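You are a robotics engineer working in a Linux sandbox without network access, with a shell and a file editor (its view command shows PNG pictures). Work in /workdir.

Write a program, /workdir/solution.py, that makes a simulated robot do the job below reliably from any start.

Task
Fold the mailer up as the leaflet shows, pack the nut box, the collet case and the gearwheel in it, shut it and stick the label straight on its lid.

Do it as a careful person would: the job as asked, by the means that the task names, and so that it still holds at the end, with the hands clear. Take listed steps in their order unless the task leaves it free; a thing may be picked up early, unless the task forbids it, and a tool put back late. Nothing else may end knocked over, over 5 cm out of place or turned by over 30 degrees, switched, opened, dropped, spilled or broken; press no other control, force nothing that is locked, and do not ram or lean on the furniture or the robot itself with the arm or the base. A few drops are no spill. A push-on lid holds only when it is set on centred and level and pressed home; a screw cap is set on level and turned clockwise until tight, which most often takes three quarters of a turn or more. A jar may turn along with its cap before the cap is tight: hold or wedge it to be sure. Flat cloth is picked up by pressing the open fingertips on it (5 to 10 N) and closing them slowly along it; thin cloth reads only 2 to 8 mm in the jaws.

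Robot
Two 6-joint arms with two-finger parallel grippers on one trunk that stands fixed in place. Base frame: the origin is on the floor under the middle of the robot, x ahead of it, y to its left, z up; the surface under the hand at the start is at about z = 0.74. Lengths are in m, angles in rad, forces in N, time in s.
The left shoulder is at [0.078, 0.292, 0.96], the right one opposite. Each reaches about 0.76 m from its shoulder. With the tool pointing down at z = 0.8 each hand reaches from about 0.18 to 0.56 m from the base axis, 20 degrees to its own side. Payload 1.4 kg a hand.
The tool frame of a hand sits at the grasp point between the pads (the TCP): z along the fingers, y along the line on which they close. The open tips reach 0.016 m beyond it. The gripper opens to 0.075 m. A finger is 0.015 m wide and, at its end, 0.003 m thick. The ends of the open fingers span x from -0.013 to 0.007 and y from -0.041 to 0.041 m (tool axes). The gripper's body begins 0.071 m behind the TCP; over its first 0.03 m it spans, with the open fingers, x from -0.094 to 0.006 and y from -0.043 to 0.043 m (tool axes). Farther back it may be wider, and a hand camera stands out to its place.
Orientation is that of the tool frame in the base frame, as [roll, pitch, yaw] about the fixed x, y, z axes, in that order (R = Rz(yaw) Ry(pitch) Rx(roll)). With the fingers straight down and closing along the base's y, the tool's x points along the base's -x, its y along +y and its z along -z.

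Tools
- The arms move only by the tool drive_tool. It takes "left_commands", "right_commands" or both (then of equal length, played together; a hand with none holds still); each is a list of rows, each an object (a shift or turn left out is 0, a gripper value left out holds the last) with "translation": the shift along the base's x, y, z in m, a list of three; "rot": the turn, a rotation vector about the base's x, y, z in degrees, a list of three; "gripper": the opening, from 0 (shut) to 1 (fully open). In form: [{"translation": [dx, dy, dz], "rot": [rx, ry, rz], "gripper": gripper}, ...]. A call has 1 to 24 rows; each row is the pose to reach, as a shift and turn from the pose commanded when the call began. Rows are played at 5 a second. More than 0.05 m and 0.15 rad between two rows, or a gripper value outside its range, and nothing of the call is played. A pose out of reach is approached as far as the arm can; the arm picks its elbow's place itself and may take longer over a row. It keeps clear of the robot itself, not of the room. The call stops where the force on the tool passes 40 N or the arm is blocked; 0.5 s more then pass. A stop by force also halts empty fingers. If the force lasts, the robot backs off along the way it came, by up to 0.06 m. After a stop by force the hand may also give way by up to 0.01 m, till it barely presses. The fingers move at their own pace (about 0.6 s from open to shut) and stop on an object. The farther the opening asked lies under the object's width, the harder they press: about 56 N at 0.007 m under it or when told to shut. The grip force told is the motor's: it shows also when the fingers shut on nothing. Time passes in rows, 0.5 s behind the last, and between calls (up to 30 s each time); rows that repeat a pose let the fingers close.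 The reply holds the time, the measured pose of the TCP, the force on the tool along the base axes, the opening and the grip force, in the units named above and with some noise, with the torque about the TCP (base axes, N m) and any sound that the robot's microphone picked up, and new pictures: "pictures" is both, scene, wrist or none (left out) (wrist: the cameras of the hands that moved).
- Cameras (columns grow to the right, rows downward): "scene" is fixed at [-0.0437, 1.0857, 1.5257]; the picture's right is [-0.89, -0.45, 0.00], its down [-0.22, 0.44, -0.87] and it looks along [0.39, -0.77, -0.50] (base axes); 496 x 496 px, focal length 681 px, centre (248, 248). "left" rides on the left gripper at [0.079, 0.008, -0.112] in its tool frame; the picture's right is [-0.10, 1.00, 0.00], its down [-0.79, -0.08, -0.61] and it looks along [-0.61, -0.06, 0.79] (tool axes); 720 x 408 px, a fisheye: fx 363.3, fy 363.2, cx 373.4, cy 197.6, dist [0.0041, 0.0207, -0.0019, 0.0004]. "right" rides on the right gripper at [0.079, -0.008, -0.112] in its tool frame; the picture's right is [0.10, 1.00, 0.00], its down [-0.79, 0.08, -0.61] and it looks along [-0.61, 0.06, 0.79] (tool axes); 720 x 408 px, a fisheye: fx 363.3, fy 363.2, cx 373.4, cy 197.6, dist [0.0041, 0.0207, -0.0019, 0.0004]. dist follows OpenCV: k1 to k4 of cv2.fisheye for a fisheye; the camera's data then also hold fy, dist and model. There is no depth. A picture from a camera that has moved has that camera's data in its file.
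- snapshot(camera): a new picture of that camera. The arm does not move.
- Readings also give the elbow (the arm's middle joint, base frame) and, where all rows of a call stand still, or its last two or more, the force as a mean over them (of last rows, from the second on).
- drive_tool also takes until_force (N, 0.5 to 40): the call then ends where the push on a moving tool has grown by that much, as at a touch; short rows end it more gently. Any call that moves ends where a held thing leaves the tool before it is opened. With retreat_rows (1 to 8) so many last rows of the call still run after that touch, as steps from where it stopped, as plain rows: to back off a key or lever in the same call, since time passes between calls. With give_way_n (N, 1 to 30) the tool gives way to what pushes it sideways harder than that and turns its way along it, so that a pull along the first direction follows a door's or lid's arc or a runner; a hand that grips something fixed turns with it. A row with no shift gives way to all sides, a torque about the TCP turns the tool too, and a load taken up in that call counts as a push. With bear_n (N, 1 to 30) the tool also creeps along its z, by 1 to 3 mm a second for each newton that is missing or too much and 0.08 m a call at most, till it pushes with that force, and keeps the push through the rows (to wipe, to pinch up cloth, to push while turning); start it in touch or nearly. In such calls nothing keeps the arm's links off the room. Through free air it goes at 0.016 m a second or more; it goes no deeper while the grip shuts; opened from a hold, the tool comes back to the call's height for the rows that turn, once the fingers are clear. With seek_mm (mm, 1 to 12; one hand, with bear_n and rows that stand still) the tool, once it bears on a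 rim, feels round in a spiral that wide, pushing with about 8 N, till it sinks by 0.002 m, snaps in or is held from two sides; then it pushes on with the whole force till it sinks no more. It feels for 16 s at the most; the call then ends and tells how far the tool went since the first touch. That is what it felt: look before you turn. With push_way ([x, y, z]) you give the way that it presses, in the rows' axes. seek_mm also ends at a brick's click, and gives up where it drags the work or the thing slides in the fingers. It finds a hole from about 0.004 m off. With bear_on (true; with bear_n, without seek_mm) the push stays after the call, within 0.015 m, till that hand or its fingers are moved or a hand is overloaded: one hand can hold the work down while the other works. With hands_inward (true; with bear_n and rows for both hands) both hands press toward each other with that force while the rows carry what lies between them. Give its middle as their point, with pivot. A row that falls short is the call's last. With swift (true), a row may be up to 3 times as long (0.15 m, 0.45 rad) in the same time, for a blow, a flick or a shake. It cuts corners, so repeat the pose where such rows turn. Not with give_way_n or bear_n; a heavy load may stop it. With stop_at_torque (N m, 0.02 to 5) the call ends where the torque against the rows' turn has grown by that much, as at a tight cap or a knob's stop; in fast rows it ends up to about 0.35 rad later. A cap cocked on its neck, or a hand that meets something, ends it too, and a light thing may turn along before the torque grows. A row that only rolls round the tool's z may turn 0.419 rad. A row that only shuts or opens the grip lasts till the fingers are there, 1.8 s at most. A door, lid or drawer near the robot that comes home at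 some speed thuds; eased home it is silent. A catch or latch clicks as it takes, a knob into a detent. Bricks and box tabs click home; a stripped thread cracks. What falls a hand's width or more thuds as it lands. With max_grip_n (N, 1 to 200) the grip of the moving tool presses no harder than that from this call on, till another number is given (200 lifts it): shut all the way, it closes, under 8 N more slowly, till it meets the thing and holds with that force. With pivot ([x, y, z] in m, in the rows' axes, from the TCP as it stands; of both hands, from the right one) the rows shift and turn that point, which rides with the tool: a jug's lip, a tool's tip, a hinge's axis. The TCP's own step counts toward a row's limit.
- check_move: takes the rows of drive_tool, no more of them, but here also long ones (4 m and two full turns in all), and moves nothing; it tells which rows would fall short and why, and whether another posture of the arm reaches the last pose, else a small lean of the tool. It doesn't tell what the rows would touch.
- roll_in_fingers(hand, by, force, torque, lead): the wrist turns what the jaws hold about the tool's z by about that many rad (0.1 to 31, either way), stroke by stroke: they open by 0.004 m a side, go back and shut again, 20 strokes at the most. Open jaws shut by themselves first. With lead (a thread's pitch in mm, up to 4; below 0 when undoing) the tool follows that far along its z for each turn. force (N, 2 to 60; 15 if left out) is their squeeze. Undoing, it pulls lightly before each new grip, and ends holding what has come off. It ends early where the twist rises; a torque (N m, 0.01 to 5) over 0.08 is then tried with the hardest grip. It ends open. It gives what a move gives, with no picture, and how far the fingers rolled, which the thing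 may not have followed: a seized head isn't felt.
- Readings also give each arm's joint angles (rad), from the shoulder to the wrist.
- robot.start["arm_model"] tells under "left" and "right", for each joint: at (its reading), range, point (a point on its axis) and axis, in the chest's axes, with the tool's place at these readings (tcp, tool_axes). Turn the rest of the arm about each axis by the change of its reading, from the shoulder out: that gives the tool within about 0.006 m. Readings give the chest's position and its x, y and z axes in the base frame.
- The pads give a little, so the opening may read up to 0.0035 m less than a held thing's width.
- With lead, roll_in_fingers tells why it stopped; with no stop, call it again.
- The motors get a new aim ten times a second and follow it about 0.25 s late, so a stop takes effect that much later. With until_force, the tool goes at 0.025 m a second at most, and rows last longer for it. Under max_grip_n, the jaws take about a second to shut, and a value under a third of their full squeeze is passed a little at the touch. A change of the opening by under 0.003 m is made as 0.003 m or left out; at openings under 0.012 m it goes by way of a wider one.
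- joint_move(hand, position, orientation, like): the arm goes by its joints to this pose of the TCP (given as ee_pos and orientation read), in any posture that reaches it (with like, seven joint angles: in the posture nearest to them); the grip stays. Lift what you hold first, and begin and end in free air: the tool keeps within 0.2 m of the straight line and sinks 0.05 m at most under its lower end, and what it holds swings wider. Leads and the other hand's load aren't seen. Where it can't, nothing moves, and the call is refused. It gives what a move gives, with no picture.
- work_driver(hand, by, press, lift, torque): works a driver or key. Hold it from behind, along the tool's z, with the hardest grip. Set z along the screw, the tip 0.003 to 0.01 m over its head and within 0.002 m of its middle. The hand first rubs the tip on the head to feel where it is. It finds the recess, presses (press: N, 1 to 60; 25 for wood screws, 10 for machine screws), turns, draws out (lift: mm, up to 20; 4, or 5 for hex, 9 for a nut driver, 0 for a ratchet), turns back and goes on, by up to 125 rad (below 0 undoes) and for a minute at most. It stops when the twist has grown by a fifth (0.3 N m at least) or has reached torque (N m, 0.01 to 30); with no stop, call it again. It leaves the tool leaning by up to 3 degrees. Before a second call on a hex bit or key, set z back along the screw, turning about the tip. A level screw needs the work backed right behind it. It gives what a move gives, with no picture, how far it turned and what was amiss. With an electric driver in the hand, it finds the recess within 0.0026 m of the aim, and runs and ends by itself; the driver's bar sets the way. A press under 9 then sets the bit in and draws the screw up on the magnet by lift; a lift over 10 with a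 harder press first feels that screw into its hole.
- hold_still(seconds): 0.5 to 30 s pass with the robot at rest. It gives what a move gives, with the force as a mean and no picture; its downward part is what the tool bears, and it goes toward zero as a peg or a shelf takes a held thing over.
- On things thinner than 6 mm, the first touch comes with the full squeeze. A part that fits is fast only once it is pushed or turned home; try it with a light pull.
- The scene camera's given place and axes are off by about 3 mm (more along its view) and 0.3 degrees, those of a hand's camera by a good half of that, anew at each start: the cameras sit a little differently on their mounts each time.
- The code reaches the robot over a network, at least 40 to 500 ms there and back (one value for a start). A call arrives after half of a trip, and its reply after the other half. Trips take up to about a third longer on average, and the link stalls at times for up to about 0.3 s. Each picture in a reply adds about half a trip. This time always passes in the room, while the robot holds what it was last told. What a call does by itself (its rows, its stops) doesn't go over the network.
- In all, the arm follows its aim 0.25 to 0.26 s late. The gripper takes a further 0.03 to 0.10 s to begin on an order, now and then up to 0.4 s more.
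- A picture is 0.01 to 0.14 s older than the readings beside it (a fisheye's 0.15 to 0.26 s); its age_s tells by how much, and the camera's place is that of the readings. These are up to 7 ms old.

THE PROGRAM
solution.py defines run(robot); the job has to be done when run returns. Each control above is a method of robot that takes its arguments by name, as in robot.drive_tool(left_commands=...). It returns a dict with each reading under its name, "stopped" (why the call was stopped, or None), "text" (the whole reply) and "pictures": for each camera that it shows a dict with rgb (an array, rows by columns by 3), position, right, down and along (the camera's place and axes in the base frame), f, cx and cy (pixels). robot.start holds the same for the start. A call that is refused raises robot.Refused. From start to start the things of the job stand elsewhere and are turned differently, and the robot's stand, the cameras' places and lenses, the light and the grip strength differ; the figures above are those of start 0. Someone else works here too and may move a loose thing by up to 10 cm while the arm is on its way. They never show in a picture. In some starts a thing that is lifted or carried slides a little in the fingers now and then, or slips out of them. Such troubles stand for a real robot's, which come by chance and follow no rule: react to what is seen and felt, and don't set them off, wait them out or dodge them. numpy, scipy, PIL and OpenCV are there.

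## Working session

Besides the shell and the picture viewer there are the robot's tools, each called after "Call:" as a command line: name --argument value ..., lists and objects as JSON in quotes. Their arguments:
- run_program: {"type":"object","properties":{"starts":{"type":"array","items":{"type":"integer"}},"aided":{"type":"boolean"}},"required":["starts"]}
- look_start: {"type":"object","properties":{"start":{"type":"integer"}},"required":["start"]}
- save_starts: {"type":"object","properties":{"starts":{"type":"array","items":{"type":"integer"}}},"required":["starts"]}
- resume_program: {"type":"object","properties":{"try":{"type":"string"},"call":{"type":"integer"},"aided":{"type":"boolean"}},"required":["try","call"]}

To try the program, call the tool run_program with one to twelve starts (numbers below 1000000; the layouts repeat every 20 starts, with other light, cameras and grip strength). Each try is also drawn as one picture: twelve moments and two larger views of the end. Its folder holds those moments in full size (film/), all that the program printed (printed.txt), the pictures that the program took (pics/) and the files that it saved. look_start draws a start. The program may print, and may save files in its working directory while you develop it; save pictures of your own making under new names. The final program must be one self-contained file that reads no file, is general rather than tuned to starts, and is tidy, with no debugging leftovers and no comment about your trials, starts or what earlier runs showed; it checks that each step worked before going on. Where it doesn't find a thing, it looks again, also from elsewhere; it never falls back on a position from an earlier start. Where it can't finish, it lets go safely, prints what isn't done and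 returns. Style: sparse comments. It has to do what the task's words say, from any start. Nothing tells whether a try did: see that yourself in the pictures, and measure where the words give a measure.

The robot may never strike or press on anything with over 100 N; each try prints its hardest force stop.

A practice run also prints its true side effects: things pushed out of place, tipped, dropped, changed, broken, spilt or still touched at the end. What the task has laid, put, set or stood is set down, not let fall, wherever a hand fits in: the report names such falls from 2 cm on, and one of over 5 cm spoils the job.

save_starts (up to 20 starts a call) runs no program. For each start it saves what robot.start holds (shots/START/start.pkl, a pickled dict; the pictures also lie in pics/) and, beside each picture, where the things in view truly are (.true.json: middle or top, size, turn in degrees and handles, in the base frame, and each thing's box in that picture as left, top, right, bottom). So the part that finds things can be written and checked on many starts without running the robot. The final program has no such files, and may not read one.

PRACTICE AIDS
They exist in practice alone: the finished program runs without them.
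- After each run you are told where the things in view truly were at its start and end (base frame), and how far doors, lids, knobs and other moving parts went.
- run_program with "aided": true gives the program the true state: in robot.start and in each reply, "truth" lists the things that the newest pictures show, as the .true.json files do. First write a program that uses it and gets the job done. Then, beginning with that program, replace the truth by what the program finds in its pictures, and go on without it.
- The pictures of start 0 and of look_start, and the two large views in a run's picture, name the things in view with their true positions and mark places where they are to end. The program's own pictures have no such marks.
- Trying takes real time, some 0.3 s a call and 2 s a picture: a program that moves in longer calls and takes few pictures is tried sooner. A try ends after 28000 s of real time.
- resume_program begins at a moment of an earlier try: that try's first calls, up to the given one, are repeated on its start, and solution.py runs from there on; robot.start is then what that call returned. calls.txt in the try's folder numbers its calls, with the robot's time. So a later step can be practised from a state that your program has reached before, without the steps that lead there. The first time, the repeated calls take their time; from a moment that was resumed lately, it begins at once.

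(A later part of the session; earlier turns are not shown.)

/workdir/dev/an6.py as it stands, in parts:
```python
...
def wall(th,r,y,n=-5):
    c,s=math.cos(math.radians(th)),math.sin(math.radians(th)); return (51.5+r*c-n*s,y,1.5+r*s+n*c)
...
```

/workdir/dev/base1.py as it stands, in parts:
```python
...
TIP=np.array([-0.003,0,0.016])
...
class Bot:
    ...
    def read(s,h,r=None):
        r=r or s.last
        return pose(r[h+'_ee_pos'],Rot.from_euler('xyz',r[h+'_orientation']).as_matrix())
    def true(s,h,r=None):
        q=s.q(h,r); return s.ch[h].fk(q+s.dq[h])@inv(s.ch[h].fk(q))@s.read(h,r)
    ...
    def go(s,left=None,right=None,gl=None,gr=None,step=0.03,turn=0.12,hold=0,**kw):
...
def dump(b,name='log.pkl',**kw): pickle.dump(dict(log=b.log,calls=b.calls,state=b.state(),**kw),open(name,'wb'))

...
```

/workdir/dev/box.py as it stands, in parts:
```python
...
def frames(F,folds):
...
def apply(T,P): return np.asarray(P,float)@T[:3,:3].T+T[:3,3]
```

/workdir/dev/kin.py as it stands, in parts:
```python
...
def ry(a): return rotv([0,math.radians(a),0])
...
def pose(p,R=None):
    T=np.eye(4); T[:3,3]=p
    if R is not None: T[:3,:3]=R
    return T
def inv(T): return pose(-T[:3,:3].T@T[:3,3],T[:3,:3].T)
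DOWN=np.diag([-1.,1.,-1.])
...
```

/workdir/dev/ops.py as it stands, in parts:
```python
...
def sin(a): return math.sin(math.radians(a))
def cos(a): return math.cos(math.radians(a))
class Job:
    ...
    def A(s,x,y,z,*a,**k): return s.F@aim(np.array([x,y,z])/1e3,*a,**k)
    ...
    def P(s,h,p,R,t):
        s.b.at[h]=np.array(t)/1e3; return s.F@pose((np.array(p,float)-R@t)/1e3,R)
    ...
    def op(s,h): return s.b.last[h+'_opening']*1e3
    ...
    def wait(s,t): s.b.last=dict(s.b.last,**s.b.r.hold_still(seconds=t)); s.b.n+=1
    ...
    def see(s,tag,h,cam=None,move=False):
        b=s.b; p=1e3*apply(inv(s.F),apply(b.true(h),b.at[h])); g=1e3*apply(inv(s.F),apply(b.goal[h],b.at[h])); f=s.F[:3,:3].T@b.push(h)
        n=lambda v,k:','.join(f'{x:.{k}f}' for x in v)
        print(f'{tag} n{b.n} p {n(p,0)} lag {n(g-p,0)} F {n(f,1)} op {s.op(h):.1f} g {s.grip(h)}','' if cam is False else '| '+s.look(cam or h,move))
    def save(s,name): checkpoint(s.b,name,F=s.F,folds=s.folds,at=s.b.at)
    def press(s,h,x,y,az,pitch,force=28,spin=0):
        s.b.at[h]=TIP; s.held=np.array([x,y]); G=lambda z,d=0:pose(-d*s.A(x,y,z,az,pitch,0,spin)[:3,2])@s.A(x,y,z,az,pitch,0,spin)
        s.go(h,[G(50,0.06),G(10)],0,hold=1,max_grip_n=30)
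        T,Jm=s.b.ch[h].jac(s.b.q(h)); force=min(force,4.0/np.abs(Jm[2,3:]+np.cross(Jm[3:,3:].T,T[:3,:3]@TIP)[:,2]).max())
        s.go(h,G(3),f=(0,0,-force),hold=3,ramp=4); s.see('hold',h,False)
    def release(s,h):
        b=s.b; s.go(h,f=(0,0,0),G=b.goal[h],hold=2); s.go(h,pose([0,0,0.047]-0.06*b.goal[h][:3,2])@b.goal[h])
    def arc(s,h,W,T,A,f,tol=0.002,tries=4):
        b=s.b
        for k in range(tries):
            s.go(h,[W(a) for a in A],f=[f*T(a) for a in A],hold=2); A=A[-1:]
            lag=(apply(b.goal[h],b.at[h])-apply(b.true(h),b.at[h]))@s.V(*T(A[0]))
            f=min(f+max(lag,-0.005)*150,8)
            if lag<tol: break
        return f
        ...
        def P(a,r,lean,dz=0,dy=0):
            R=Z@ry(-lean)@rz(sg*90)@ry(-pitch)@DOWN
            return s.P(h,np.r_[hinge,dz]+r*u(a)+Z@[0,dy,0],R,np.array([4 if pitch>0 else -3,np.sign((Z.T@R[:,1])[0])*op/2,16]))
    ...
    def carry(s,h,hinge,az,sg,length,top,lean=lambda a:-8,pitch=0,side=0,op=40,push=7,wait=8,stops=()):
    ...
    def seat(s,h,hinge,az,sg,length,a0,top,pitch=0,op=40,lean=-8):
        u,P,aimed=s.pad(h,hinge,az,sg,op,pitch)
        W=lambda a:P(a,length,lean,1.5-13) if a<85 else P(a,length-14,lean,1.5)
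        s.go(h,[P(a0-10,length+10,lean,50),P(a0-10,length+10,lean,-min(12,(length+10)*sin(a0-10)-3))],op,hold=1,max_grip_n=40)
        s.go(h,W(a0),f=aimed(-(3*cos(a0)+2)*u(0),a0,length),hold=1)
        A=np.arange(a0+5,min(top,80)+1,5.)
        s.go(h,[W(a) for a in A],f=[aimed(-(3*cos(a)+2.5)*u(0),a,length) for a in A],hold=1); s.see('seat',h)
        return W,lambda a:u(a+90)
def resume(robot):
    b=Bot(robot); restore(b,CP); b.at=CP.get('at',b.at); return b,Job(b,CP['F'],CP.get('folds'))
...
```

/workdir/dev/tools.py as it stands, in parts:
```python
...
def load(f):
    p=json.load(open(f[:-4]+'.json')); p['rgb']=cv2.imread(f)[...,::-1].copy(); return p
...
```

View /workdir/start0/pics/000_scene.png

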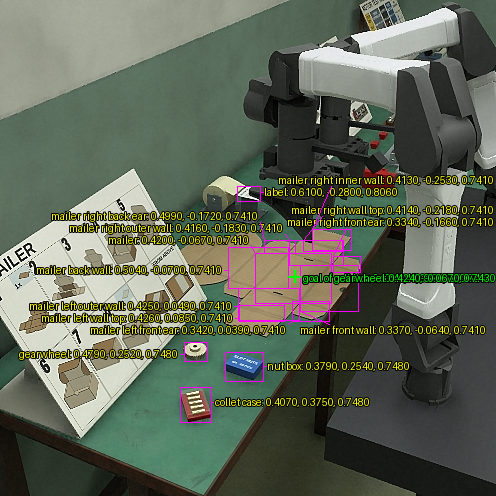

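```bash
cd /workdir; ls; ls runs | tail -5; ls runs/039_start9; cat dev/clear.py dev/an7.py dev/tools.py dev/pr dev/m.py dev/flat.py; python3 -c "
import json
for t in json.load(open('shots/9/pics/000_scene.true.json')): print(t)
" | cut -c1-400
```

```text
__pycache__
dev
pics
runs
shots
solution.py
start0
v
035_start9
036_start9
037_start9
038_start9
039_start9
calls.txt
cp_b.pkl
cp_p.pkl
film
film.png
log.pkl
pics
printed.txt
solution.py
from scipy.spatial import ConvexHull
import itertools
def _box(x,y,z): return np.array(list(itertools.product(x,y,z)),float)
def _cyl(c,r,z): return np.array([(c+r*math.cos(a),r*math.sin(a),k) for a in np.arange(8)*math.pi/4+math.pi/8 for k in z])
class Cvx:
    def __init__(s,name,V,step=0.007):
        s.name=name; s.V=np.array(V)/1e3; H=ConvexHull(s.V); s.E=np.unique(np.round(H.equations,6),axis=0); P=[]
        for t in H.simplices:
            a,b,c=s.V[t]; n=int(max(np.linalg.norm(a-b),np.linalg.norm(a-c),np.linalg.norm(b-c))/step)+1
            P+=[a+(b-a)*i/n+(c-a)*j/n for i in range(n+1) for j in range(n+1-i)]
        P=np.array(P); s.P=P[np.unique(np.round(P/step*1.5),axis=0,return_index=True)[1]]; s.P=np.r_[s.P,s.V]
    def d(s,P): return (P@s.E[:,:3].T+s.E[:,3]).max(1)
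def _fing(sg):
    sec=lambda z,x,t:[(a,sg*b,z) for a in(x,4) for b in(0,t)]
    return [Cvx('tip',sec(16,-9,3)+sec(0,-22,6),0.004),Cvx('fing',sec(0,-22,6)+sec(-20,-42,10),0.005),Cvx('fing2',sec(-20,-42,10)+sec(-44,-75,17)),Cvx('root',_box((-97,5),(0,sg*29),(-62,-44)))]
FING={sg:_fing(sg) for sg in(1,-1)}
BODY=[Cvx('rail',_box((-94,8),(-44,44),(-84,-58))),Cvx('motor',np.r_[_cyl(-44,33,(-84,-175)),_box((-94,-75),(-15,15),(-84,-108))],0.01),Cvx('stalk',_box((-15,80),(-12,12),(-135,-118)),0.01),Cvx('cam',_box((66,100),(-22,22),(-136,-102))),Cvx('wrist',_box((-84,-4),(-45,45),(-275,-175)),0.015)]
def pieces(T,op): return [(c,T@pose([0,sg*op/2,0])) for sg in(1,-1) for c in FING[sg]]+[(c,T) for c in BODY]
def cloud(pc): return np.concatenate([apply(T,c.P) for c,T in pc])
def dist(pc,P,skip=()):
    best=(9,None,0)
    for c,T in pc:
        if c.name in skip: continue
        d=c.d(apply(inv(T),P)); i=d.argmin()
        if d[i]<best[0]: best=(d[i],c.name,i)
    return best
def _grid(poly):
    g=np.array(list(itertools.product(np.arange(-0.3,0.3,0.006),repeat=2)),np.float32); pl=poly[:,:2].astype(np.float32)
    lo,hi=pl.min(0),pl.max(0); g=g[((g>=lo)&(g<=hi)).all(1)]
    g=[p for p in g if cv2.pointPolygonTest(pl,(float(p[0]),float(p[1])),False)>0]
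    for a,b in zip(pl,np.roll(pl,1,0)): g+=list(np.linspace(a,b,int(np.linalg.norm(a-b)/0.004)+2))
    return np.c_[np.array(g),np.full(len(g),0.0015)]
GRID={k:_grid(v[3]) for k,v in PANELS.items()}
def envs(lx,ly):
    X,Y=lx*1e3,ly*1e3
    return [Cvx('table',_box((X-320,X+200),(-900,900),(700,740)),1),Cvx('slab',_box((-200,120),(-380,380),(835,895)),1),
      Cvx('label',_box((X-43,X+43),(Y-30,Y+30),(800,808)),1),Cvx('post',_box((X+5,X+50),(Y-32,Y+32),(740,806)),1),Cvx('disp',np.r_[_box((X+65,X+148),(Y-42,Y+42),(740,800)),_box((X+85,X+125),(Y-35,Y+35),(740,822))],1),
      Cvx('leaflet',[(X-25,Y+y,740) for y in(365,785)]+[(X+168,Y+y,z) for y in(365,785) for z in(740,1005)]+[(X+110,Y+y,1005) for y in(365,785)],1)]
def margin(ch,T,q):
    q,e=ch.ik(T,q,80)
    m=np.minimum(q-ch.lim[:,0],ch.lim[:,1]-q)*[1,1,1,1,1,1]; m[2]=min(m[2],2.85-q[2])
    return (m.min() if e<5e-4 else -e*10),int(m.argmin()),q
def draw(items,name='a.png',c=(0.35,0,0.82),sc=1100,W=470):
    out=[]
    for ax in([[0,-1,0],[-1,0,0]],[[0,-1,0],[0,0,-1]],[[1,0,0],[0,0,-1]]):
        im=np.full((W,W,3),255,np.uint8); px=lambda P:np.int32((np.asarray(P)-c)@np.array(ax).T*sc+W/2)
        for P,col,hull in items:
            u=px(P); cv2.polylines(im,[cv2.convexHull(u) if hull else u],True,col,1,cv2.LINE_AA)
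        out.append(im)
    return np.hstack(out)
def scene_items(F,folds,hands,env=[]):
    T=frames(F,folds); it=[(apply(T[k],v[3]),(190,120,30),0) for k,v in PANELS.items()]+[(c.V,(0,150,0),1) for c in env]
    for h,(G,op) in hands.items(): it+=[(apply(T,c.V),(200,0,0) if h=='left' else (0,0,200),1) for c,T in pieces(G,op)]
    return it
def report(F,folds,hands,env,skip=('tip',),Q={}):
    T=frames(F,folds); names=np.concatenate([[k]*len(g) for k,g in GRID.items()]); B=np.concatenate([apply(T[k],g) for k,g in GRID.items()])
    pc={h:pieces(*v) for h,v in hands.items()}; o={}
    for h in pc:
        d,n,i=dist(pc[h],B,skip); o[h[0]+'box']=(d*1e3-1.5,f'{n}-{names[i]}')
        P=cloud([c for c in pc[h] if c[0].name not in('tip','fing')]); d,n,i=dist([(c,np.eye(4)) for c in env],P); o[h[0]+'env']=(d*1e3,n)
        m,j,q=margin(CH[h],hands[h][0],Q.get(h,CH[h].q0)); o[h[0]+'ik']=(math.degrees(m),f'j{j+1}')
    if len(pc)==2:
        d,n,i=dist(pc['left'],cloud(pc['right'])); o['hh']=(d*1e3,n)
    return o
def show(o): return ' '.join(f'{k} {v[0]:.0f}({v[1]})' for k,v in o.items())
__name__='x'
exec(open('lay.py').read())
F=pose([0.38,-0.086,0.74],rz(6)); env=envs(0.56,-0.28)
def A(x,y,z,*a,**k): return F@aim(np.array([x,y,z])/1e3,*a,**k)
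ims=[]
for name,HL in(('base pitch45',A(-15,55,3,-90,45)),('base az-70',A(-15,55,3,-70,45)),('base spun',A(-25,60,3,-90,45,0,90)),('inner',A(-20,175,3,-45,20))):
  print(name)
  for a,r,el in[(27,72,28),(50,70,28),(70,68,30),(90,62,30),(110,55,35),(134,55,35)]:
    t=math.radians(a); x=51.5+r*math.cos(t)+6*math.sin(t); z=1.5+r*math.sin(t)-6*math.cos(t)
    HR=A(x,-65,z,90,90-el,0,-90)
    o=report(F,{'front':80,'back':a},{'left':(HL,0),'right':(HR,0)},env); print(' ',a,show(o))
    if name=='base pitch45' and a in(27,134): ims.append(draw(scene_items(F,{'front':80,'back':a},{'left':(HL,0),'right':(HR,0)},env[2:4]),c=(0.38,-0.086,0.85),W=420))
cv2.imwrite('../v/a.png',np.vstack(ims))
import json,pickle,glob,sys
exec(open('/workdir/dev/kin.py').read()); exec(open('/workdir/dev/cam.py').read())
np.set_printoptions(suppress=True,precision=4,linewidth=200)
def load(f):
    p=json.load(open(f[:-4]+'.json')); p['rgb']=cv2.imread(f)[...,::-1].copy(); return p
def save(n,im): cv2.imwrite('/workdir/v/'+n,np.ascontiguousarray(im[...,::-1]))
S0=pickle.load(open('/workdir/shots/0/start.pkl','rb'))
CH={h:Chain(S0['arm_model'][h],np.array(S0['chest position'])) for h in('left','right')}
exec(open('/workdir/dev/box.py').read()); exec(open('/workdir/dev/clear.py').read())
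TIP=np.array([-0.003,0,0.016])
def aim(tip,yaw=0,pitch=0,roll=0,spin=0,off=TIP):
    R=rz(yaw)@ry(-pitch)@rx(roll)@rz(spin)@DOWN
    return pose(np.asarray(tip,float)-R@off+[0,0,0.009*abs(R[2,0])+0.002*abs(R[2,1])],R)
#!/bin/bash
# short view of the newest run's print-out
d=$(ls -d /workdir/runs/*/ | tail -1); echo $d; sed 's/ rot \[[^]]*\]//; s/  */ /g; s/\[ /[/g' $d/printed.txt
import sys,cv2,numpy as np
# m.py out cols scale files...
out,cols,sc=sys.argv[1],int(sys.argv[2]),float(sys.argv[3])
ims=[]
for f in sys.argv[4:]:
    im=cv2.imread(f)
    if im is None: continue
    im=cv2.resize(im,None,fx=sc,fy=sc,interpolation=cv2.INTER_CUBIC if sc>1 else cv2.INTER_AREA)
    cv2.putText(im,f.split('/')[-1][:-4],(4,14),0,0.5,(0,255,255),1); ims.append(im)
H=max(i.shape[0] for i in ims);W=max(i.shape[1] for i in ims)
rows=(len(ims)+cols-1)//cols
o=np.zeros((rows*H,cols*W,3),np.uint8)
for k,i in enumerate(ims): o[k//cols*H:k//cols*H+i.shape[0],k%cols*W:k%cols*W+i.shape[1]]=i
cv2.imwrite(out,o)
HALF=np.array([(-116.5,10),(-116.5,80),(-114.5,80),(-112,105),(-99,128),(-57,128),(-53,128),(-53,148.3),(-49,148.3),(-46.5,218.1),(46.5,218.1),(49,148.3),(53,148.3),(53,128),(57,128),(99,128),(112,105),(114.5,80),(118.5,76),(121,83),(128,97),(141,113),(157,125),(165,128),(190,128),(209,72.5),(215.5,72.5),(215.5,68),(258,68),(266,65),(272,59),(275,50),(275,0)])*1e-3
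def outline(step=0.005):
    P=[];N=[]
    for sg in(1,-1):
        for a,b in zip(HALF[:-1],HALF[1:]):
            L=np.linalg.norm(b-a)
            if L<0.011: continue
            t=(b-a)/L; n=np.array([-t[1],t[0]])
            for u in np.linspace(0.003,L-0.003,max(2,int(L/step))):
                P.append((a+t*u)*[1,sg]); N.append(n*[1,sg])
    return np.array(P),np.array(N)
def cardness(rgb):
    f=cv2.GaussianBlur(rgb.astype(np.float32),(0,0),0.7)
    return (f[...,0]-f[...,1])/(f.sum(-1)+30), f.sum(-1)/3
def fit_flat(p,C,F,it=(40,25,15,10,6,4,3,3)):
    P,N=outline(); P3=np.c_[P,np.full(len(P),0.0005)]@F[:3,:3].T+F[:3,3]; N3=np.c_[N,0*N[:,0]]@F[:3,:3].T
    f=cv2.GaussianBlur(p['rgb'].astype(np.float32),(0,0),0.7); H,W=f.shape[:2]
    card=f[...,0]-f[...,1]; br=f.sum(-1)/3
    C=C.copy()
    for w in it:
        uv=project(p,P3,C); T3=np.cross([0,0,1],N3); t=project(p,P3+1e-3*T3,C)-uv; n=np.c_[t[:,1],-t[:,0]]; n/=np.linalg.norm(n,axis=1)[:,None]
        n*=np.sign(((project(p,P3+1e-3*N3,C)-uv)*n).sum(1))[:,None]
        s=np.arange(-w-3,w+3.1,0.5); Q=(uv[:,None]+s[None,:,None]*n[:,None]).astype(np.float32)
        v=cv2.remap(card,Q[...,0],Q[...,1],cv2.INTER_LINEAR); b=cv2.remap(br,Q[...,0],Q[...,1],cv2.INTER_LINEAR)
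        g=v[:,:-4]-v[:,4:]; ss=s[2:-2]
        k=np.clip(g[:,4:-4].argmax(1)+4,5,len(ss)-6); i=np.arange(len(k))
        wg=np.maximum(np.stack([g[i,k+j] for j in range(-4,5)],1)-0.4*g[i,k][:,None],0)+1e-9
        d=ss[k]+0.5*(wg*np.arange(-4,5)).sum(1)/wg.sum(1)
        ok=(g[i,k]>15)&(v[i,k+6]<-15)&(v[i,k-2]>5)&(uv[:,0]>4)&(uv[:,0]<W-5)&(uv[:,1]>4)&(uv[:,1]<H-5)
        tg=uv+d[:,None]*n
        for _ in range(3):
            u0=project(p,P3,C); r=((tg-u0)*n).sum(1); Jm=[]
            for j in range(6):
                e=np.zeros(6); e[j]=1e-5
                Jm.append(((project(p,P3,C@pose(e[:3],rotv(e[3:])))-u0)*n).sum(1)/1e-5)
            Jm=np.array(Jm).T; wt=ok/(1+(r/(0.25*w))**2)
            Hs=Jm.T@(Jm*wt[:,None])
            e=np.linalg.solve(Hs+np.diag([1e4*w]*3+[1e3*w]*3),Jm.T@(wt*r)); C=C@pose(e[:3],rotv(e[3:]))
    return C,r,ok,uv,Hs
time_s
things
```

```bash
cd /workdir/dev; cat > e9.py <<'E'
def zfold(j,h,G0,top=134,lam=42):
    b=j.b; L0=inv(j.F)@G0
    def W(a):
        l=lam*math.tanh(a/lam*1.1)
        return j.F@frames(np.eye(4),{'back':a,'lid':l-a})['lid']@L0
    T=lambda a:np.array([-sin(a),0,cos(a)])
    for A in([2,5,8,12,16,20],np.arange(25,61,5.),np.arange(65,101,5.),np.arange(105,121,5.)):
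        j.go(h,[W(a) for a in A],f=[(1.0+a/90)*T(a) for a in A],hold=1); j.see(f' {A[-1]:.0f}',h)
        if j.op(h)<1: return
    f=j.arc(h,W,T,[125,130,top],2.6); j.see(f'f {f:.1f}',h); j.wait(8); j.see('held',h,'scene')
    j.go(h,[W(a) for a in(125,115,105,95,85)],f=[(0,0,0)],hold=1); j.see('back',h)
    j.go(h,g=50,hold=2); j.go(h,pose(-0.05*b.goal[h][:3,2])@b.goal[h],hold=1); j.see('rest',h,move=True)
def run(robot):
    b,j=resume(robot); h='right'
    j.press('left',150,10,-70,45)
    j.go(h,j.A(140,-110,110,0,15),40)
    j.carry(h,(178,-72.5),-90,1,55.5,86,lambda a:-3,pitch=15,op=30,stops=(30,),wait=3)
    W,T=j.seat(h,(178,-72.5),-90,1,55.5,j.folds.get('wingR',45),80,pitch=15,op=30,lean=-3)
    j.save('w')
    b.at[h]=TIP; G=j.A(172,-73,25,0,12)
    j.go(h,[j.A(172,-66,40,0,15),G],20,f=(0,0,0),hold=1)
    j.go(h,g=0,hold=5,max_grip_n=25); j.see('pinch',h)
    j.release('left'); j.press('left',-15,50,-90,45)
    j.save('p')
    if j.op(h)>1: zfold(j,h,G)
    j.save('b'); dump(b)
E
./mk ../runs/036_start9/cp_a.pkl e9.py
```

```text
(no output)
```

Call:
resume_program --try "036_start9" --call 44 --aided true

```text
start 9: the program ran to its end; ended at 158 s after 48 calls; force stops 1, the hardest at 46 N; side effects: spares box is still touched; picture: runs/040_start9/film.png
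truly, at the start (base frame, m): mailer middle [0.38, -0.086, 0.741], turned -84.0 degrees; nut box middle [0.446, 0.284, 0.748], turned 22.0 degrees; mailer inside top [0.384, -0.085, 0.743], turned -84.0 degrees; collet case middle [0.367, 0.377, 0.748], turned -94.0 degrees; gearwheel middle [0.304, 0.219, 0.748], turned -131.0 degrees; label middle [0.56, -0.28, 0.806], turned -90.0 degrees; mailer left inner wall middle [0.36, 0.1, 0.741], turned to -0.0 degrees (shut 90.0, open 0.0); mailer front wall middle [0.296, -0.095, 0.741], turned to 0.0 degrees (shut 90.0, open 0.0); mailer left wall top middle [0.364, 0.065, 0.741], turned to -0.0 degrees (shut 90.0, open 0.0); mailer left front ear middle [0.287, 0.007, 0.741], turned to -0.0 degrees (shut 90.0, open 0.0); mailer left outer wall middle [0.367, 0.03, 0.741], turned to -0.0 degrees (shut 90.0, open 0.0); mailer right front ear middle [0.308, -0.197, 0.741], turned to -0.0 degrees (shut 90.0, open 0.0); mailer left back ear middle [0.451, 0.025, 0.741], turned to 0.0 degrees (shut 90.0, open 0.0); mailer right outer wall middle [0.392, -0.201, 0.741], turned to -0.0 degrees (shut 90.0, open 0.0); mailer back wall middle [0.463, -0.077, 0.741], turned to -0.0 degrees (shut 90.0, open 0.0); leaflet middle [0.634, 0.293, 0.873], turned -91.0 degrees
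truly, at the end (base frame, m): mailer middle [0.335, -0.038, 0.741], turned -99.0 degrees; nut box middle [0.446, 0.284, 0.748], turned 22.0 degrees; mailer inside top [0.339, -0.038, 0.743], turned -99.0 degrees; collet case middle [0.367, 0.377, 0.748], turned -94.0 degrees; gearwheel middle [0.304, 0.219, 0.748], turned -131.0 degrees; label middle [0.56, -0.28, 0.806], turned -90.0 degrees; mailer left outer wall middle [0.354, 0.077, 0.742], turned to 0.5 degrees (shut 90.0, open 0.0); mailer left front ear middle [0.27, 0.077, 0.743], turned to 1.2 degrees (shut 90.0, open 0.0); mailer left wall top middle [0.36, 0.112, 0.742], turned to 0.0 degrees (shut 90.0, open 0.0); mailer front wall middle [0.252, -0.024, 0.742], turned to 1.2 degrees (shut 90.0, open 0.0); mailer left back ear middle [0.431, 0.05, 0.752], turned to 0.4 degrees (shut 90.0, open 0.0); mailer left inner wall middle [0.366, 0.147, 0.742], turned to 0.0 degrees (shut 90.0, open 0.0); mailer back wall middle [0.416, -0.051, 0.752], turned to 19.6 degrees (shut 90.0, open 0.0); mailer right lid wing middle [0.472, -0.149, 0.797], turned to 50.5 degrees (shut 90.0, open 0.0); mailer right back ear middle [0.397, -0.152, 0.752], turned to -0.0 degrees (shut 90.0, open 0.0); mailer lid middle [0.492, -0.064, 0.78], turned to -0.2 degrees (shut 90.0, open 0.0)
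truly, parts that move: mailer left inner wall turns from 90 (shut) to 0 (open) degrees: -0 at the start, -0 to -0 on the way, 0 at the end; mailer front wall turns from 90 (shut) to 0 (open) degrees: 0 at the start, 0 to 1.5 on the way, 1.2 at the end; mailer left wall top turns from 90 (shut) to 0 (open) degrees: -0 at the start, -0 to -0 on the way, 0 at the end; mailer left front ear turns from 90 (shut) to 0 (open) degrees: -0 at the start, -0 to 8.2 on the way, 1.2 at the end; mailer left outer wall turns from 90 (shut) to 0 (open) degrees: -0 at the start, -0 to 8.7 on the way, 0.5 at the end; mailer right front ear turns from 90 (shut) to 0 (open) degrees: -0 at the start, -0 to -0 on the way, 0 at the end; mailer left back ear turns from 90 (shut) to 0 (open) degrees: 0 at the start, -0.2 to 0.9 on the way, 0.4 at the end; mailer right outer wall turns from 90 (shut) to 0 (open) degrees: -0 at the start, -0 to -0 on the way, 0 at the end
  TEXT 46 ['stopped in row 8 (left hand): the arm was blocked (hand on something outside); the commanded pose is now the measured one']
  STOP stopped in row 8 (left hand): the arm was blocked (hand on something outside); the commanded pose is now the measured one
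hold n46 p 148,12,14 lag 0,0,0 F 0.0,0.0,0.0 op 0.0 g 28.6 
contact n51 p 173,-125,-2 lag 5,-3,2 F -0.6,6.5,-3.9 op 29.8 g 2.2 
 29 n53 p 173,-122,15 lag 5,1,12 F -1.7,6.2,1.3 op 29.9 g 2.9 | M [0.35, -0.041, 0.742] -2 0 wingR 17
 86 n55 p 155,-66,31 lag 23,-10,24 F 0.0,-0.3,0.0 op 29.4 g 0.1 | M [0.35, -0.04, 0.742] -2 0 wingR 9
rest n60 p 163,-118,98 lag 2,1,3 F 0.0,0.0,0.9 op 29.4 g 0.1 | M [0.35, -0.04, 0.742] -2 0 wingR 9
seat n64 p 174,-75,43 lag 4,-8,-0 F -0.5,1.8,-0.1 op 29.6 g 1.0 | M [0.35, -0.04, 0.742] -2 0 wingR 87
CHECKPOINT w 65
pinch n67 p 173,-74,28 lag -1,1,-1 F 0.3,0.3,-0.6 op 2.4 g 25.6 | M [0.35, -0.04, 0.742] -2 0 wingR 90
  TEXT 72 ['stopped in row 4 (left hand): the force on the tool passed its limit at 46 N (the readings are from after the stop); the commanded pose is now the measured one']
  STOP stopped in row 4 (left hand): the force on the tool passed its limit at 46 N (the readings are from after the stop); the commanded pose is now the measured one
hold n72 p -27,57,10 lag 0,0,0 F 0.0,0.0,0.0 op 0.0 g 0.0 
CHECKPOINT p 72
 20 n73 p 157,-75,65 lag -1,2,2 F -0.6,0.0,2.0 op 2.4 g 26.1 | M [0.349, -0.041, 0.744] -3 1 back 12 lid 8 wingR 88
 60 n75 p 115,-83,112 lag -3,10,0 F -2.5,1.3,1.5 op 2.4 g 26.0 | M [0.339, -0.044, 0.753] -9 7 feL 6 lid 10 outerL 7 wingR 83
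 100 n77 p 77,-92,131 lag -12,19,-10 F -5.2,3.7,-1.1 op 2.4 g 26.4 | M [0.327, -0.048, 0.755] -16 9 feL 8 lid 5 outerL 9 wingR 80
 120 n79 p 60,-94,128 lag -17,21,-14 F -6.5,4.6,-2.3 op 2.6 g 27.1 | M [0.323, -0.046, 0.752] -18 7 feL 6 lid 5 outerL 6 wingR 81
  TEXT 83 ["right hand out of reach, approached as far as the arm can: row 1 (row 1: the arm would meet the robot's body; short by 0.008 m and 0.035 rad)"]
f 8.0 n84 p 41,-99,114 lag -11,26,-9 F -7.7,5.3,-8.3 op 3.9 g 29.1 | M [0.318, -0.043, 0.744] -20 1 back 48 lid 6 wingR 84
held n86 p 40,-100,112 lag -9,27,-8 F -7.6,5.1,-8.1 op 4.3 g 26.8 | M [0.317, -0.042, 0.743] -20 1 back 48 lid 6 wingR 85
back n88 p 85,-79,121 lag -2,6,1 F -1.8,0.7,1.2 op 2.6 g 22.2 | M [0.333, -0.038, 0.749] -10 5 back 43 feL 4 lid 6 outerL 5 wingR 82
rest n91 p 49,-71,155 lag -6,-2,-3 F -3.7,-0.7,2.1 op 50.3 g 0.1 | M [0.335, -0.038, 0.741] -9 0 back 20 wingR 50
CHECKPOINT b 92
```

```bash
cd /workdir/dev; python3 - <<'E'
s=open('e9.py').read()
i=s.index('def run'); s=s[:i]+'''def run(robot):
    b,j=resume(robot); h='right'
    b.at[h]=TIP; G=j.A(172,-73,25,0,12)
    j.go(h,[j.A(172,-66,40,0,15),G],20,f=(0,0,0),hold=1)
    j.go(h,g=0,hold=5,max_grip_n=25); j.see('pinch',h)
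    j.release('left'); j.press('left',-15,40,-90,36)
    j.save('p')
    if j.op(h)>1: zfold(j,h,G)
    j.save('b'); dump(b)
'''
open('e9.py','w').write(s)
E
./mk ../runs/040_start9/cp_w.pkl e9.py
```

```text
(no output)
```

Call:
resume_program --try "040_start9" --call 65 --aided true

```text
start 9: the program ran to its end; ended at 159 s after 27 calls; force stops 1, the hardest at 41 N; side effects: spares box is still touched; picture: runs/041_start9/film.png
truly, at the start (base frame, m): mailer middle [0.38, -0.086, 0.741], turned -84.0 degrees; nut box middle [0.446, 0.284, 0.748], turned 22.0 degrees; mailer inside top [0.384, -0.085, 0.743], turned -84.0 degrees; collet case middle [0.367, 0.377, 0.748], turned -94.0 degrees; gearwheel middle [0.304, 0.219, 0.748], turned -131.0 degrees; label middle [0.56, -0.28, 0.806], turned -90.0 degrees; mailer left inner wall middle [0.36, 0.1, 0.741], turned to -0.0 degrees (shut 90.0, open 0.0); mailer front wall middle [0.296, -0.095, 0.741], turned to 0.0 degrees (shut 90.0, open 0.0); mailer left wall top middle [0.364, 0.065, 0.741], turned to -0.0 degrees (shut 90.0, open 0.0); mailer left front ear middle [0.287, 0.007, 0.741], turned to -0.0 degrees (shut 90.0, open 0.0); mailer left outer wall middle [0.367, 0.03, 0.741], turned to -0.0 degrees (shut 90.0, open 0.0); mailer right front ear middle [0.308, -0.197, 0.741], turned to -0.0 degrees (shut 90.0, open 0.0); mailer left back ear middle [0.451, 0.025, 0.741], turned to 0.0 degrees (shut 90.0, open 0.0); mailer right outer wall middle [0.392, -0.201, 0.741], turned to -0.0 degrees (shut 90.0, open 0.0); mailer back wall middle [0.463, -0.077, 0.741], turned to -0.0 degrees (shut 90.0, open 0.0); leaflet middle [0.634, 0.293, 0.873], turned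 -91.0 degrees
truly, at the end (base frame, m): mailer middle [0.325, -0.032, 0.741], turned -99.0 degrees; nut box middle [0.446, 0.284, 0.748], turned 22.0 degrees; mailer inside top [0.329, -0.033, 0.743], turned -99.0 degrees; collet case middle [0.367, 0.377, 0.748], turned -94.0 degrees; gearwheel middle [0.304, 0.219, 0.748], turned -131.0 degrees; label middle [0.56, -0.28, 0.806], turned -90.0 degrees; mailer left outer wall middle [0.344, 0.082, 0.742], turned to 0.5 degrees (shut 90.0, open 0.0); mailer left front ear middle [0.26, 0.082, 0.742], turned to 1.2 degrees (shut 90.0, open 0.0); mailer left wall top middle [0.349, 0.118, 0.742], turned to 0.0 degrees (shut 90.0, open 0.0); mailer left back ear middle [0.422, 0.056, 0.751], turned to 0.6 degrees (shut 90.0, open 0.0); mailer front wall middle [0.243, -0.019, 0.742], turned to 0.9 degrees (shut 90.0, open 0.0); mailer back wall middle [0.407, -0.045, 0.751], turned to 17.3 degrees (shut 90.0, open 0.0); mailer left inner wall middle [0.355, 0.152, 0.742], turned to 0.0 degrees (shut 90.0, open 0.0); mailer right lid wing middle [0.465, -0.143, 0.793], turned to 50.1 degrees (shut 90.0, open 0.0); mailer right back ear middle [0.389, -0.146, 0.751], turned to -0.0 degrees (shut 90.0, open 0.0); mailer left lid wing middle [0.5, 0.037, 0.776], turned to 0.1 degrees (shut 90.0, open 0.0)
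truly, parts that move: mailer left inner wall turns from 90 (shut) to 0 (open) degrees: -0 at the start, -0 to -0 on the way, 0 at the end; mailer front wall turns from 90 (shut) to 0 (open) degrees: 0 at the start, 0 to 2 on the way, 0.9 at the end; mailer left wall top turns from 90 (shut) to 0 (open) degrees: -0 at the start, -0 to -0 on the way, 0 at the end; mailer left front ear turns from 90 (shut) to 0 (open) degrees: -0 at the start, -0 to 6.7 on the way, 1.2 at the end; mailer left outer wall turns from 90 (shut) to 0 (open) degrees: -0 at the start, -0 to 7.3 on the way, 0.5 at the end; mailer right front ear turns from 90 (shut) to 0 (open) degrees: -0 at the start, -0 to -0 on the way, 0 at the end; mailer left back ear turns from 90 (shut) to 0 (open) degrees: 0 at the start, -0.4 to 0.6 on the way, 0.6 at the end; mailer right outer wall turns from 90 (shut) to 0 (open) degrees: -0 at the start, -0 to -0 on the way, 0 at the end
pinch n67 p 172,-74,28 lag -0,1,-1 F 0.2,0.2,-0.5 op 2.4 g 26.1 | M [0.35, -0.04, 0.742] -2 0 wingR 90
  TEXT 72 ['stopped in row 4 (left hand): the force on the tool passed its limit at 41 N (the readings are from after the stop); the commanded pose is now the measured one']
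  STOP stopped in row 4 (left hand): the force on the tool passed its limit at 41 N (the readings are from after the stop); the commanded pose is now the measured one
hold n72 p -25,48,10 lag 0,0,0 F 0.0,0.0,0.0 op 0.0 g 0.1 
CHECKPOINT p 72
 20 n73 p 157,-75,64 lag -1,2,2 F -0.8,-0.1,2.2 op 2.4 g 25.9 | M [0.349, -0.04, 0.742] -3 1 back 12 lid 6 wingR 89
 60 n75 p 115,-82,112 lag -4,9,-0 F -2.6,1.3,1.6 op 2.4 g 25.6 | M [0.34, -0.044, 0.751] -8 6 back 30 front 2 feL 5 lid 7 outerL 5 wingR 84
 100 n77 p 76,-91,130 lag -11,18,-9 F -4.4,3.4,-1.3 op 2.4 g 26.2 | M [0.329, -0.047, 0.753] -15 7 back 44 feL 7 lid 2 outerL 7 wingR 81
 120 n79 p 60,-93,127 lag -16,20,-14 F -6.6,4.1,-2.1 op 2.6 g 26.2 | M [0.324, -0.045, 0.75] -17 6 back 47 feL 5 lid 3 outerL 6 wingR 81
  TEXT 83 ["right hand out of reach, approached as far as the arm can: row 1 (row 1: the arm would meet the robot's body; short by 0.007 m and 0.035 rad)"]
f 8.0 n84 p 36,-95,108 lag -6,22,-4 F -6.9,3.9,-7.0 op 4.4 g 27.5 | M [0.307, -0.034, 0.742] -20 1 back 43 lid 8 wingR 84
held n86 p 36,-94,107 lag -5,21,-3 F -6.7,3.8,-7.0 op 4.4 g 28.0 | M [0.306, -0.033, 0.742] -20 0 back 43 lid 8 wingR 84
back n88 p 82,-76,118 lag 1,3,4 F -1.9,-0.2,2.0 op 2.6 g 23.3 | M [0.325, -0.032, 0.748] -9 4 back 41 feL 4 lid 7 outerL 4 wingR 82
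rest n91 p 49,-71,156 lag -6,-2,-4 F -3.3,-0.6,1.4 op 50.3 g 0.1 | M [0.325, -0.032, 0.741] -9 0 back 17 wingR 50
CHECKPOINT b 92
```

```bash
cd /workdir/dev; python3 - <<'E'
s=open('ops.py').read()
old=s[s.index("        s.go(h,G(3),f=(0,0,-force),hold=3,ramp=4)"):s.index("    def release")]
new='''        for k in range(3):
            s.go(h,G(3),f=(0,0,-4),hold=2); s.go(h,G(3),f=(0,0,-force),hold=5,ramp=5)
            s.see(f'hold {s.b.last[h+"_wrist_force"]}',h,False)
            if not s.b.last['stopped']: break
            force*=0.8
'''
s=s.replace(old,new).replace('force=28,spin','force=22,spin')
open('ops.py','w').write(s)
E
sed -i 's/j.press(.left.,-15,40,-90,36)/j.press("left",-15,40,-90,38,16)/' e9.py
./mk ../runs/040_start9/cp_w.pkl e9.py
```

```text
(no output)
```

Call:
resume_program --try "040_start9" --call 65 --aided true

```text
start 9: the program ran to its end; ended at 160 s after 28 calls; force stops 0; side effects: spares box is still touched; picture: runs/042_start9/film.png
truly, at the start (base frame, m): mailer middle [0.38, -0.086, 0.741], turned -84.0 degrees; nut box middle [0.446, 0.284, 0.748], turned 22.0 degrees; mailer inside top [0.384, -0.085, 0.743], turned -84.0 degrees; collet case middle [0.367, 0.377, 0.748], turned -94.0 degrees; gearwheel middle [0.304, 0.219, 0.748], turned -131.0 degrees; label middle [0.56, -0.28, 0.806], turned -90.0 degrees; mailer left inner wall middle [0.36, 0.1, 0.741], turned to -0.0 degrees (shut 90.0, open 0.0); mailer front wall middle [0.296, -0.095, 0.741], turned to 0.0 degrees (shut 90.0, open 0.0); mailer left wall top middle [0.364, 0.065, 0.741], turned to -0.0 degrees (shut 90.0, open 0.0); mailer left front ear middle [0.287, 0.007, 0.741], turned to -0.0 degrees (shut 90.0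, open 0.0); mailer left outer wall middle [0.367, 0.03, 0.741], turned to -0.0 degrees (shut 90.0, open 0.0); mailer right front ear middle [0.308, -0.197, 0.741], turned to -0.0 degrees (shut 90.0, open 0.0); mailer left back ear middle [0.451, 0.025, 0.741], turned to 0.0 degrees (shut 90.0, open 0.0); mailer right outer wall middle [0.392, -0.201, 0.741], turned to -0.0 degrees (shut 90.0, open 0.0); mailer back wall middle [0.463, -0.077, 0.741], turned to -0.0 degrees (shut 90.0, open 0.0); leaflet middle [0.634, 0.293, 0.873], turned -91.0 degrees
truly, at the end (base frame, m): mailer middle [0.346, -0.043, 0.741], turned -95.0 degrees; nut box middle [0.446, 0.284, 0.748], turned 22.0 degrees; mailer inside top [0.35, -0.043, 0.743], turned -95.0 degrees; collet case middle [0.367, 0.377, 0.748], turned -94.0 degrees; gearwheel middle [0.304, 0.219, 0.748], turned -131.0 degrees; label middle [0.56, -0.28, 0.806], turned -90.0 degrees; mailer left outer wall middle [0.356, 0.073, 0.742], turned to 0.1 degrees (shut 90.0, open 0.0); mailer left front ear middle [0.273, 0.067, 0.742], turned to 0.1 degrees (shut 90.0, open 0.0); mailer front wall middle [0.263, -0.035, 0.742], turned to 0.3 degrees (shut 90.0, open 0.0); mailer left wall top middle [0.359, 0.109, 0.742], turned to -0.0 degrees (shut 90.0, open 0.0); mailer left back ear middle [0.432, 0.053, 0.759], turned to 0.2 degrees (shut 90.0, open 0.0); mailer back wall middle [0.424, -0.05, 0.759], turned to 33.4 degrees (shut 90.0, open 0.0); mailer right lid wing middle [0.471, -0.141, 0.823], turned to 50.4 degrees (shut 90.0, open 0.0); mailer left inner wall middle [0.362, 0.143, 0.742], turned to -0.0 degrees (shut 90.0, open 0.0); mailer lid middle [0.49, -0.055, 0.808], turned to 5.3 degrees (shut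 90.0, open 0.0); mailer right back ear middle [0.414, -0.152, 0.759], turned to 0.0 degrees (shut 90.0, open 0.0)
truly, parts that move: mailer left inner wall turns from 90 (shut) to 0 (open) degrees: -0 at the start, -0 to -0 on the way, -0 at the end; mailer front wall turns from 90 (shut) to 0 (open) degrees: 0 at the start, 0 to 0.3 on the way, 0.3 at the end; mailer left wall top turns from 90 (shut) to 0 (open) degrees: -0 at the start, -0 to -0 on the way, -0 at the end; mailer left front ear turns from 90 (shut) to 0 (open) degrees: -0 at the start, -0 to 0.1 on the way, 0.1 at the end; mailer left outer wall turns from 90 (shut) to 0 (open) degrees: -0 at the start, -0 to 0.1 on the way, 0.1 at the end; mailer right front ear turns from 90 (shut) to 0 (open) degrees: -0 at the start, -0 to -0 on the way, -0 at the end; mailer left back ear turns from 90 (shut) to 0 (open) degrees: 0 at the start, 0 to 0.2 on the way, 0.2 at the end; mailer right outer wall turns from 90 (shut) to 0 (open) degrees: -0 at the start, -0 to -0 on the way, 0 at the end
pinch n67 p 173,-74,28 lag -1,1,-1 F 0.2,0.2,-0.5 op 2.4 g 25.9 | M [0.35, -0.04, 0.742] -2 0 wingR 90
hold [-1.4, 4.7, 28.8] n73 p -27,53,2 lag 12,-13,6 F 1.1,-3.2,-18.6 op 0.0 g 29.0 
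CHECKPOINT p 73
 20 n74 p 158,-73,63 lag -2,-0,3 F -1.7,-0.5,3.3 op 2.4 g 25.9 | M [0.35, -0.04, 0.741] -2 0 back 14 lid 7 wingR 89
 60 n76 p 114,-78,108 lag -2,5,4 F -5.4,-0.1,4.4 op 2.4 g 25.8 | M [0.347, -0.042, 0.742] -4 0 back 45 lid -4 wingR 89
 100 n78 p 71,-77,122 lag -6,4,-1 F -7.2,0.2,3.0 op 2.4 g 26.2 | M [0.346, -0.042, 0.741] -5 0 back 64 lid -5 wingR 89
 120 n80 p 55,-76,123 lag -11,3,-10 F -6.0,1.0,-0.6 op 2.4 g 25.9 | M [0.346, -0.042, 0.741] -5 0 back 70 lid -3 wingR 89
  TEXT 84 ["right hand out of reach, approached as far as the arm can: row 1 (row 1: the arm would meet the robot's body; short by 0.009 m and 0.035 rad)"]
f 8.0 n85 p 39,-75,115 lag -8,2,-10 F -4.9,1.9,-8.9 op 2.4 g 25.8 | M [0.346, -0.043, 0.741] -5 0 back 69 lid 11 wingR 89
held n87 p 39,-75,114 lag -8,2,-10 F -4.9,1.9,-8.9 op 2.4 g 26.2 | M [0.345, -0.043, 0.741] -5 0 back 69 lid 11 wingR 89
back n89 p 74,-79,111 lag 8,6,11 F 0.1,0.4,1.7 op 2.6 g 26.8 | M [0.346, -0.043, 0.741] -5 0 back 50 lid 19 wingR 89
rest n92 p 48,-66,157 lag -6,-7,-5 F -2.4,-0.6,1.1 op 50.3 g 0.0 | M [0.346, -0.043, 0.741] -5 0 back 33 lid 5 wingR 50
CHECKPOINT b 93
```

```bash
cd /workdir/dev
cat > e10.py <<'E'
def lift(j,h,key,hinge,az,sg,length,pitch,lean=-5,op=30):
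    j.carry(h,hinge,az,sg,length,32,lambda a:lean,pitch=pitch,op=op,wait=2)
    j.seat(h,hinge,az,sg,length,max(j.folds.get(key,8),12),80,pitch=pitch,op=op,lean=lean)
def pinch(j,h,G,force=25,f=(0,0,0)):
    j.b.at[h]=TIP; j.go(h,G,f=(0,0,0),hold=1); j.go(h,g=0,hold=5,max_grip_n=force,f=f); j.see('pinch',h)
def run(robot):
    b,j=resume(robot); h='right'
    j.go('left',j.A(0,200,130,0,0),30)
    j.press('right',-20,-25,90,35)
    lift(j,'left','innerL',(-20,151.7),90,-1,66.4,10)
    pinch(j,'left',j.A(-10,152,25,0,5)); j.wait(3)
    j.go('left',g=60,hold=2); j.go('left',j.A(-10,160,110,0,5))
    j.release('right'); j.go(h,j.A(100,-160,130,0,15),30)
    j.save('a')
    j.press('left',150,10,-70,32)
    lift(j,h,'wingR',(178,-72.5),-90,1,55.5,15,-3)
    pinch(j,h,j.A(172,-73,18,0,14),6)
    j.release('left')
    j.go('left',[j.A(20,170,120,0,5),j.A(0,168,90,0,5),j.A(0,168,25,0,5)],65)
    pinch(j,'left',j.A(0,152,25,0,5),40,(0,0,-5))
    j.save('b')
    def W(a):
        p=apply(frames(np.eye(4),{'back':a})['back'],[0.172,-0.073,0.026])*1e3
        return j.P(h,p,ry(-(14+30*min(a,80)/80))@DOWN,np.array([-3,0,8.]))
    T=lambda a:np.array([-sin(a),0,cos(a)])
    for A in([2,5,8,12,16,20,25,30],np.arange(35,61,5.),np.arange(65,91,5.)):
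        j.go(h,[W(a) for a in A],f=[(1.0+a/120)*T(a) for a in A],hold=1); j.see(f' {A[-1]:.0f}',h)
    j.wait(8); j.see('held',h,'scene')
    j.go(h,[W(a) for a in(80,70,60,55)],f=[(0,0,0)],hold=1)
    j.go(h,g=50,hold=2); j.go(h,pose(-0.06*b.goal[h][:3,2])@b.goal[h],hold=1); j.see('rest',h,move=True)
    j.save('c'); dump(b)
E
./mk ../runs/036_start9/cp_a.pkl e10.py
```

```text
(no output)
```

Call:
resume_program --try "036_start9" --call 44 --aided true

```text
start 9: the program ran to its end; ended at 194 s after 69 calls; force stops 0; side effects: none; picture: runs/043_start9/film.png
truly, at the start (base frame, m): mailer middle [0.38, -0.086, 0.741], turned -84.0 degrees; nut box middle [0.446, 0.284, 0.748], turned 22.0 degrees; mailer inside top [0.384, -0.085, 0.743], turned -84.0 degrees; collet case middle [0.367, 0.377, 0.748], turned -94.0 degrees; gearwheel middle [0.304, 0.219, 0.748], turned -131.0 degrees; label middle [0.56, -0.28, 0.806], turned -90.0 degrees; mailer left inner wall middle [0.36, 0.1, 0.741], turned to -0.0 degrees (shut 90.0, open 0.0); mailer front wall middle [0.296, -0.095, 0.741], turned to 0.0 degrees (shut 90.0, open 0.0); mailer left wall top middle [0.364, 0.065, 0.741], turned to -0.0 degrees (shut 90.0, open 0.0); mailer left front ear middle [0.287, 0.007, 0.741], turned to -0.0 degrees (shut 90.0, open 0.0); mailer left outer wall middle [0.367, 0.03, 0.741], turned to -0.0 degrees (shut 90.0, open 0.0); mailer right front ear middle [0.308, -0.197, 0.741], turned to -0.0 degrees (shut 90.0, open 0.0); mailer left back ear middle [0.451, 0.025, 0.741], turned to 0.0 degrees (shut 90.0, open 0.0); mailer right outer wall middle [0.392, -0.201, 0.741], turned to -0.0 degrees (shut 90.0, open 0.0); mailer back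 wall middle [0.463, -0.077, 0.741], turned to -0.0 degrees (shut 90.0, open 0.0); leaflet middle [0.634, 0.293, 0.873], turned -91.0 degrees
truly, at the end (base frame, m): mailer middle [0.35, -0.042, 0.742], turned -92.0 degrees; nut box middle [0.446, 0.284, 0.748], turned 22.0 degrees; mailer inside top [0.354, -0.042, 0.743], turned -92.0 degrees; collet case middle [0.367, 0.377, 0.748], turned -94.0 degrees; gearwheel middle [0.304, 0.219, 0.748], turned -131.0 degrees; label middle [0.56, -0.28, 0.806], turned -90.0 degrees; mailer left wall top middle [0.356, 0.11, 0.742], turned to -0.0 degrees (shut 90.0, open 0.0); mailer left inner wall middle [0.357, 0.145, 0.742], turned to 0.0 degrees (shut 90.0, open 0.0); mailer left outer wall middle [0.354, 0.074, 0.742], turned to 0.0 degrees (shut 90.0, open 0.0); mailer left front ear middle [0.271, 0.064, 0.742], turned to 0.1 degrees (shut 90.0, open 0.0); mailer left back ear middle [0.436, 0.058, 0.742], turned to 0.1 degrees (shut 90.0, open 0.0); mailer right back ear middle [0.428, -0.147, 0.742], turned to 0.1 degrees (shut 90.0, open 0.0); mailer front wall middle [0.266, -0.038, 0.742], turned to 0.3 degrees (shut 90.0, open 0.0); mailer right outer wall middle [0.345, -0.158, 0.742], turned to 0.0 degrees (shut 90.0, open 0.0); mailer back wall middle [0.434, -0.045, 0.742], turned to -0.0 degrees (shut 90.0, open 0.0); mailer left lid wing middle [0.52, 0.048, 0.742], turned to 0.1 degrees (shut 90.0, open 0.0)
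truly, parts that move: mailer left inner wall turns from 90 (shut) to 0 (open) degrees: -0 at the start, -0 to -0 on the way, 0 at the end; mailer front wall turns from 90 (shut) to 0 (open) degrees: 0 at the start, 0 to 0.3 on the way, 0.3 at the end; mailer left wall top turns from 90 (shut) to 0 (open) degrees: -0 at the start, -0 to -0 on the way, -0 at the end; mailer left front ear turns from 90 (shut) to 0 (open) degrees: -0 at the start, -0 to 0.1 on the way, 0.1 at the end; mailer left outer wall turns from 90 (shut) to 0 (open) degrees: -0 at the start, -0 to 0.1 on the way, 0 at the end; mailer right front ear turns from 90 (shut) to 0 (open) degrees: -0 at the start, -0 to -0 on the way, 0 at the end; mailer left back ear turns from 90 (shut) to 0 (open) degrees: 0 at the start, 0 to 0.1 on the way, 0.1 at the end; mailer right outer wall turns from 90 (shut) to 0 (open) degrees: -0 at the start, -0 to -0 on the way, 0 at the end
hold [-0.5, -0.1, 20.4] n48 p -27,-34,2 lag 7,9,6 F -0.4,1.2,-21.1 op 0.0 g 2.3 
contact n52 p -20,217,1 lag -0,1,-1 F 0.2,-6.6,-4.8 op 30.8 g 3.8 
 32 n54 p -16,176,36 lag -4,33,-0 F -0.1,0.4,1.6 op 29.9 g 0.0 | M [0.35, -0.042, 0.741] -2 0 
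SLIPPED
rest n59 p -30,230,74 lag 2,-0,1 F -0.1,-0.0,0.6 op 29.9 g 0.1 | M [0.35, -0.042, 0.741] -2 0 innerR 46
seat n63 p -15,148,57 lag -5,19,-4 F -0.1,0.2,0.2 op 29.9 g 0.0 | M [0.35, -0.042, 0.741] -2 0 
pinch n66 p -10,151,26 lag -0,1,-1 F 0.1,0.1,-0.3 op 0.0 g 30.0 | M [0.35, -0.042, 0.741] -2 0 
CHECKPOINT a 73
hold [-0.8, 0.6, 22.4] n76 p 143,14,4 lag 7,-4,4 F 0.6,-0.1,-22.2 op 0.0 g 9.0 
contact n80 p 173,-125,-2 lag 5,-3,2 F -0.8,6.4,-3.7 op 30.6 g 3.3 
 32 n82 p 174,-121,19 lag 4,1,10 F -1.7,6.2,0.4 op 30.6 g 3.2 | M [0.35, -0.042, 0.742] -2 0 wingR 21
rest n87 p 164,-139,68 lag 1,0,2 F -0.2,-0.0,0.9 op 29.9 g 0.1 | M [0.35, -0.042, 0.742] -2 0 innerR 46 wingR 6
seat n91 p 177,-79,54 lag 1,-6,-12 F 0.3,2.9,-3.8 op 30.3 g 0.5 | M [0.35, -0.042, 0.742] -2 0 wingR 82
pinch n94 p 173,-73,22 lag -1,-0,-2 F 0.2,0.4,-0.8 op 0.0 g 15.1 | M [0.35, -0.042, 0.742] -2 0 wingR 36
pinch n100 p -5,156,18 lag 5,-4,8 F -0.1,-0.1,-0.8 op 2.0 g 0.0 | M [0.35, -0.042, 0.742] -2 0 wingR 36
CHECKPOINT b 101
 30 n102 p 143,-74,82 lag 1,1,1 F -0.2,-0.2,1.1 op 0.0 g 15.8 | M [0.35, -0.042, 0.742] -2 0 wingR 36
 60 n104 p 85,-75,113 lag 6,2,5 F -0.8,-0.1,1.7 op 0.0 g 15.9 | M [0.35, -0.042, 0.742] -2 0 innerR 46 wingR 36
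 90 n106 p 20,-76,114 lag 7,3,8 F -1.3,-0.4,2.1 op 0.0 g 15.9 | M [0.35, -0.042, 0.742] -2 0 innerR 46
held n108 p 20,-76,114 lag 7,3,8 F -1.3,-0.4,2.0 op 0.0 g 15.9 | M [0.35, -0.042, 0.742] -2 0 innerR 46
rest n112 p 66,-74,163 lag 0,1,1 F -0.2,0.2,0.3 op 49.6 g 0.0 | M [0.35, -0.042, 0.742] -2 0 
CHECKPOINT c 113
```

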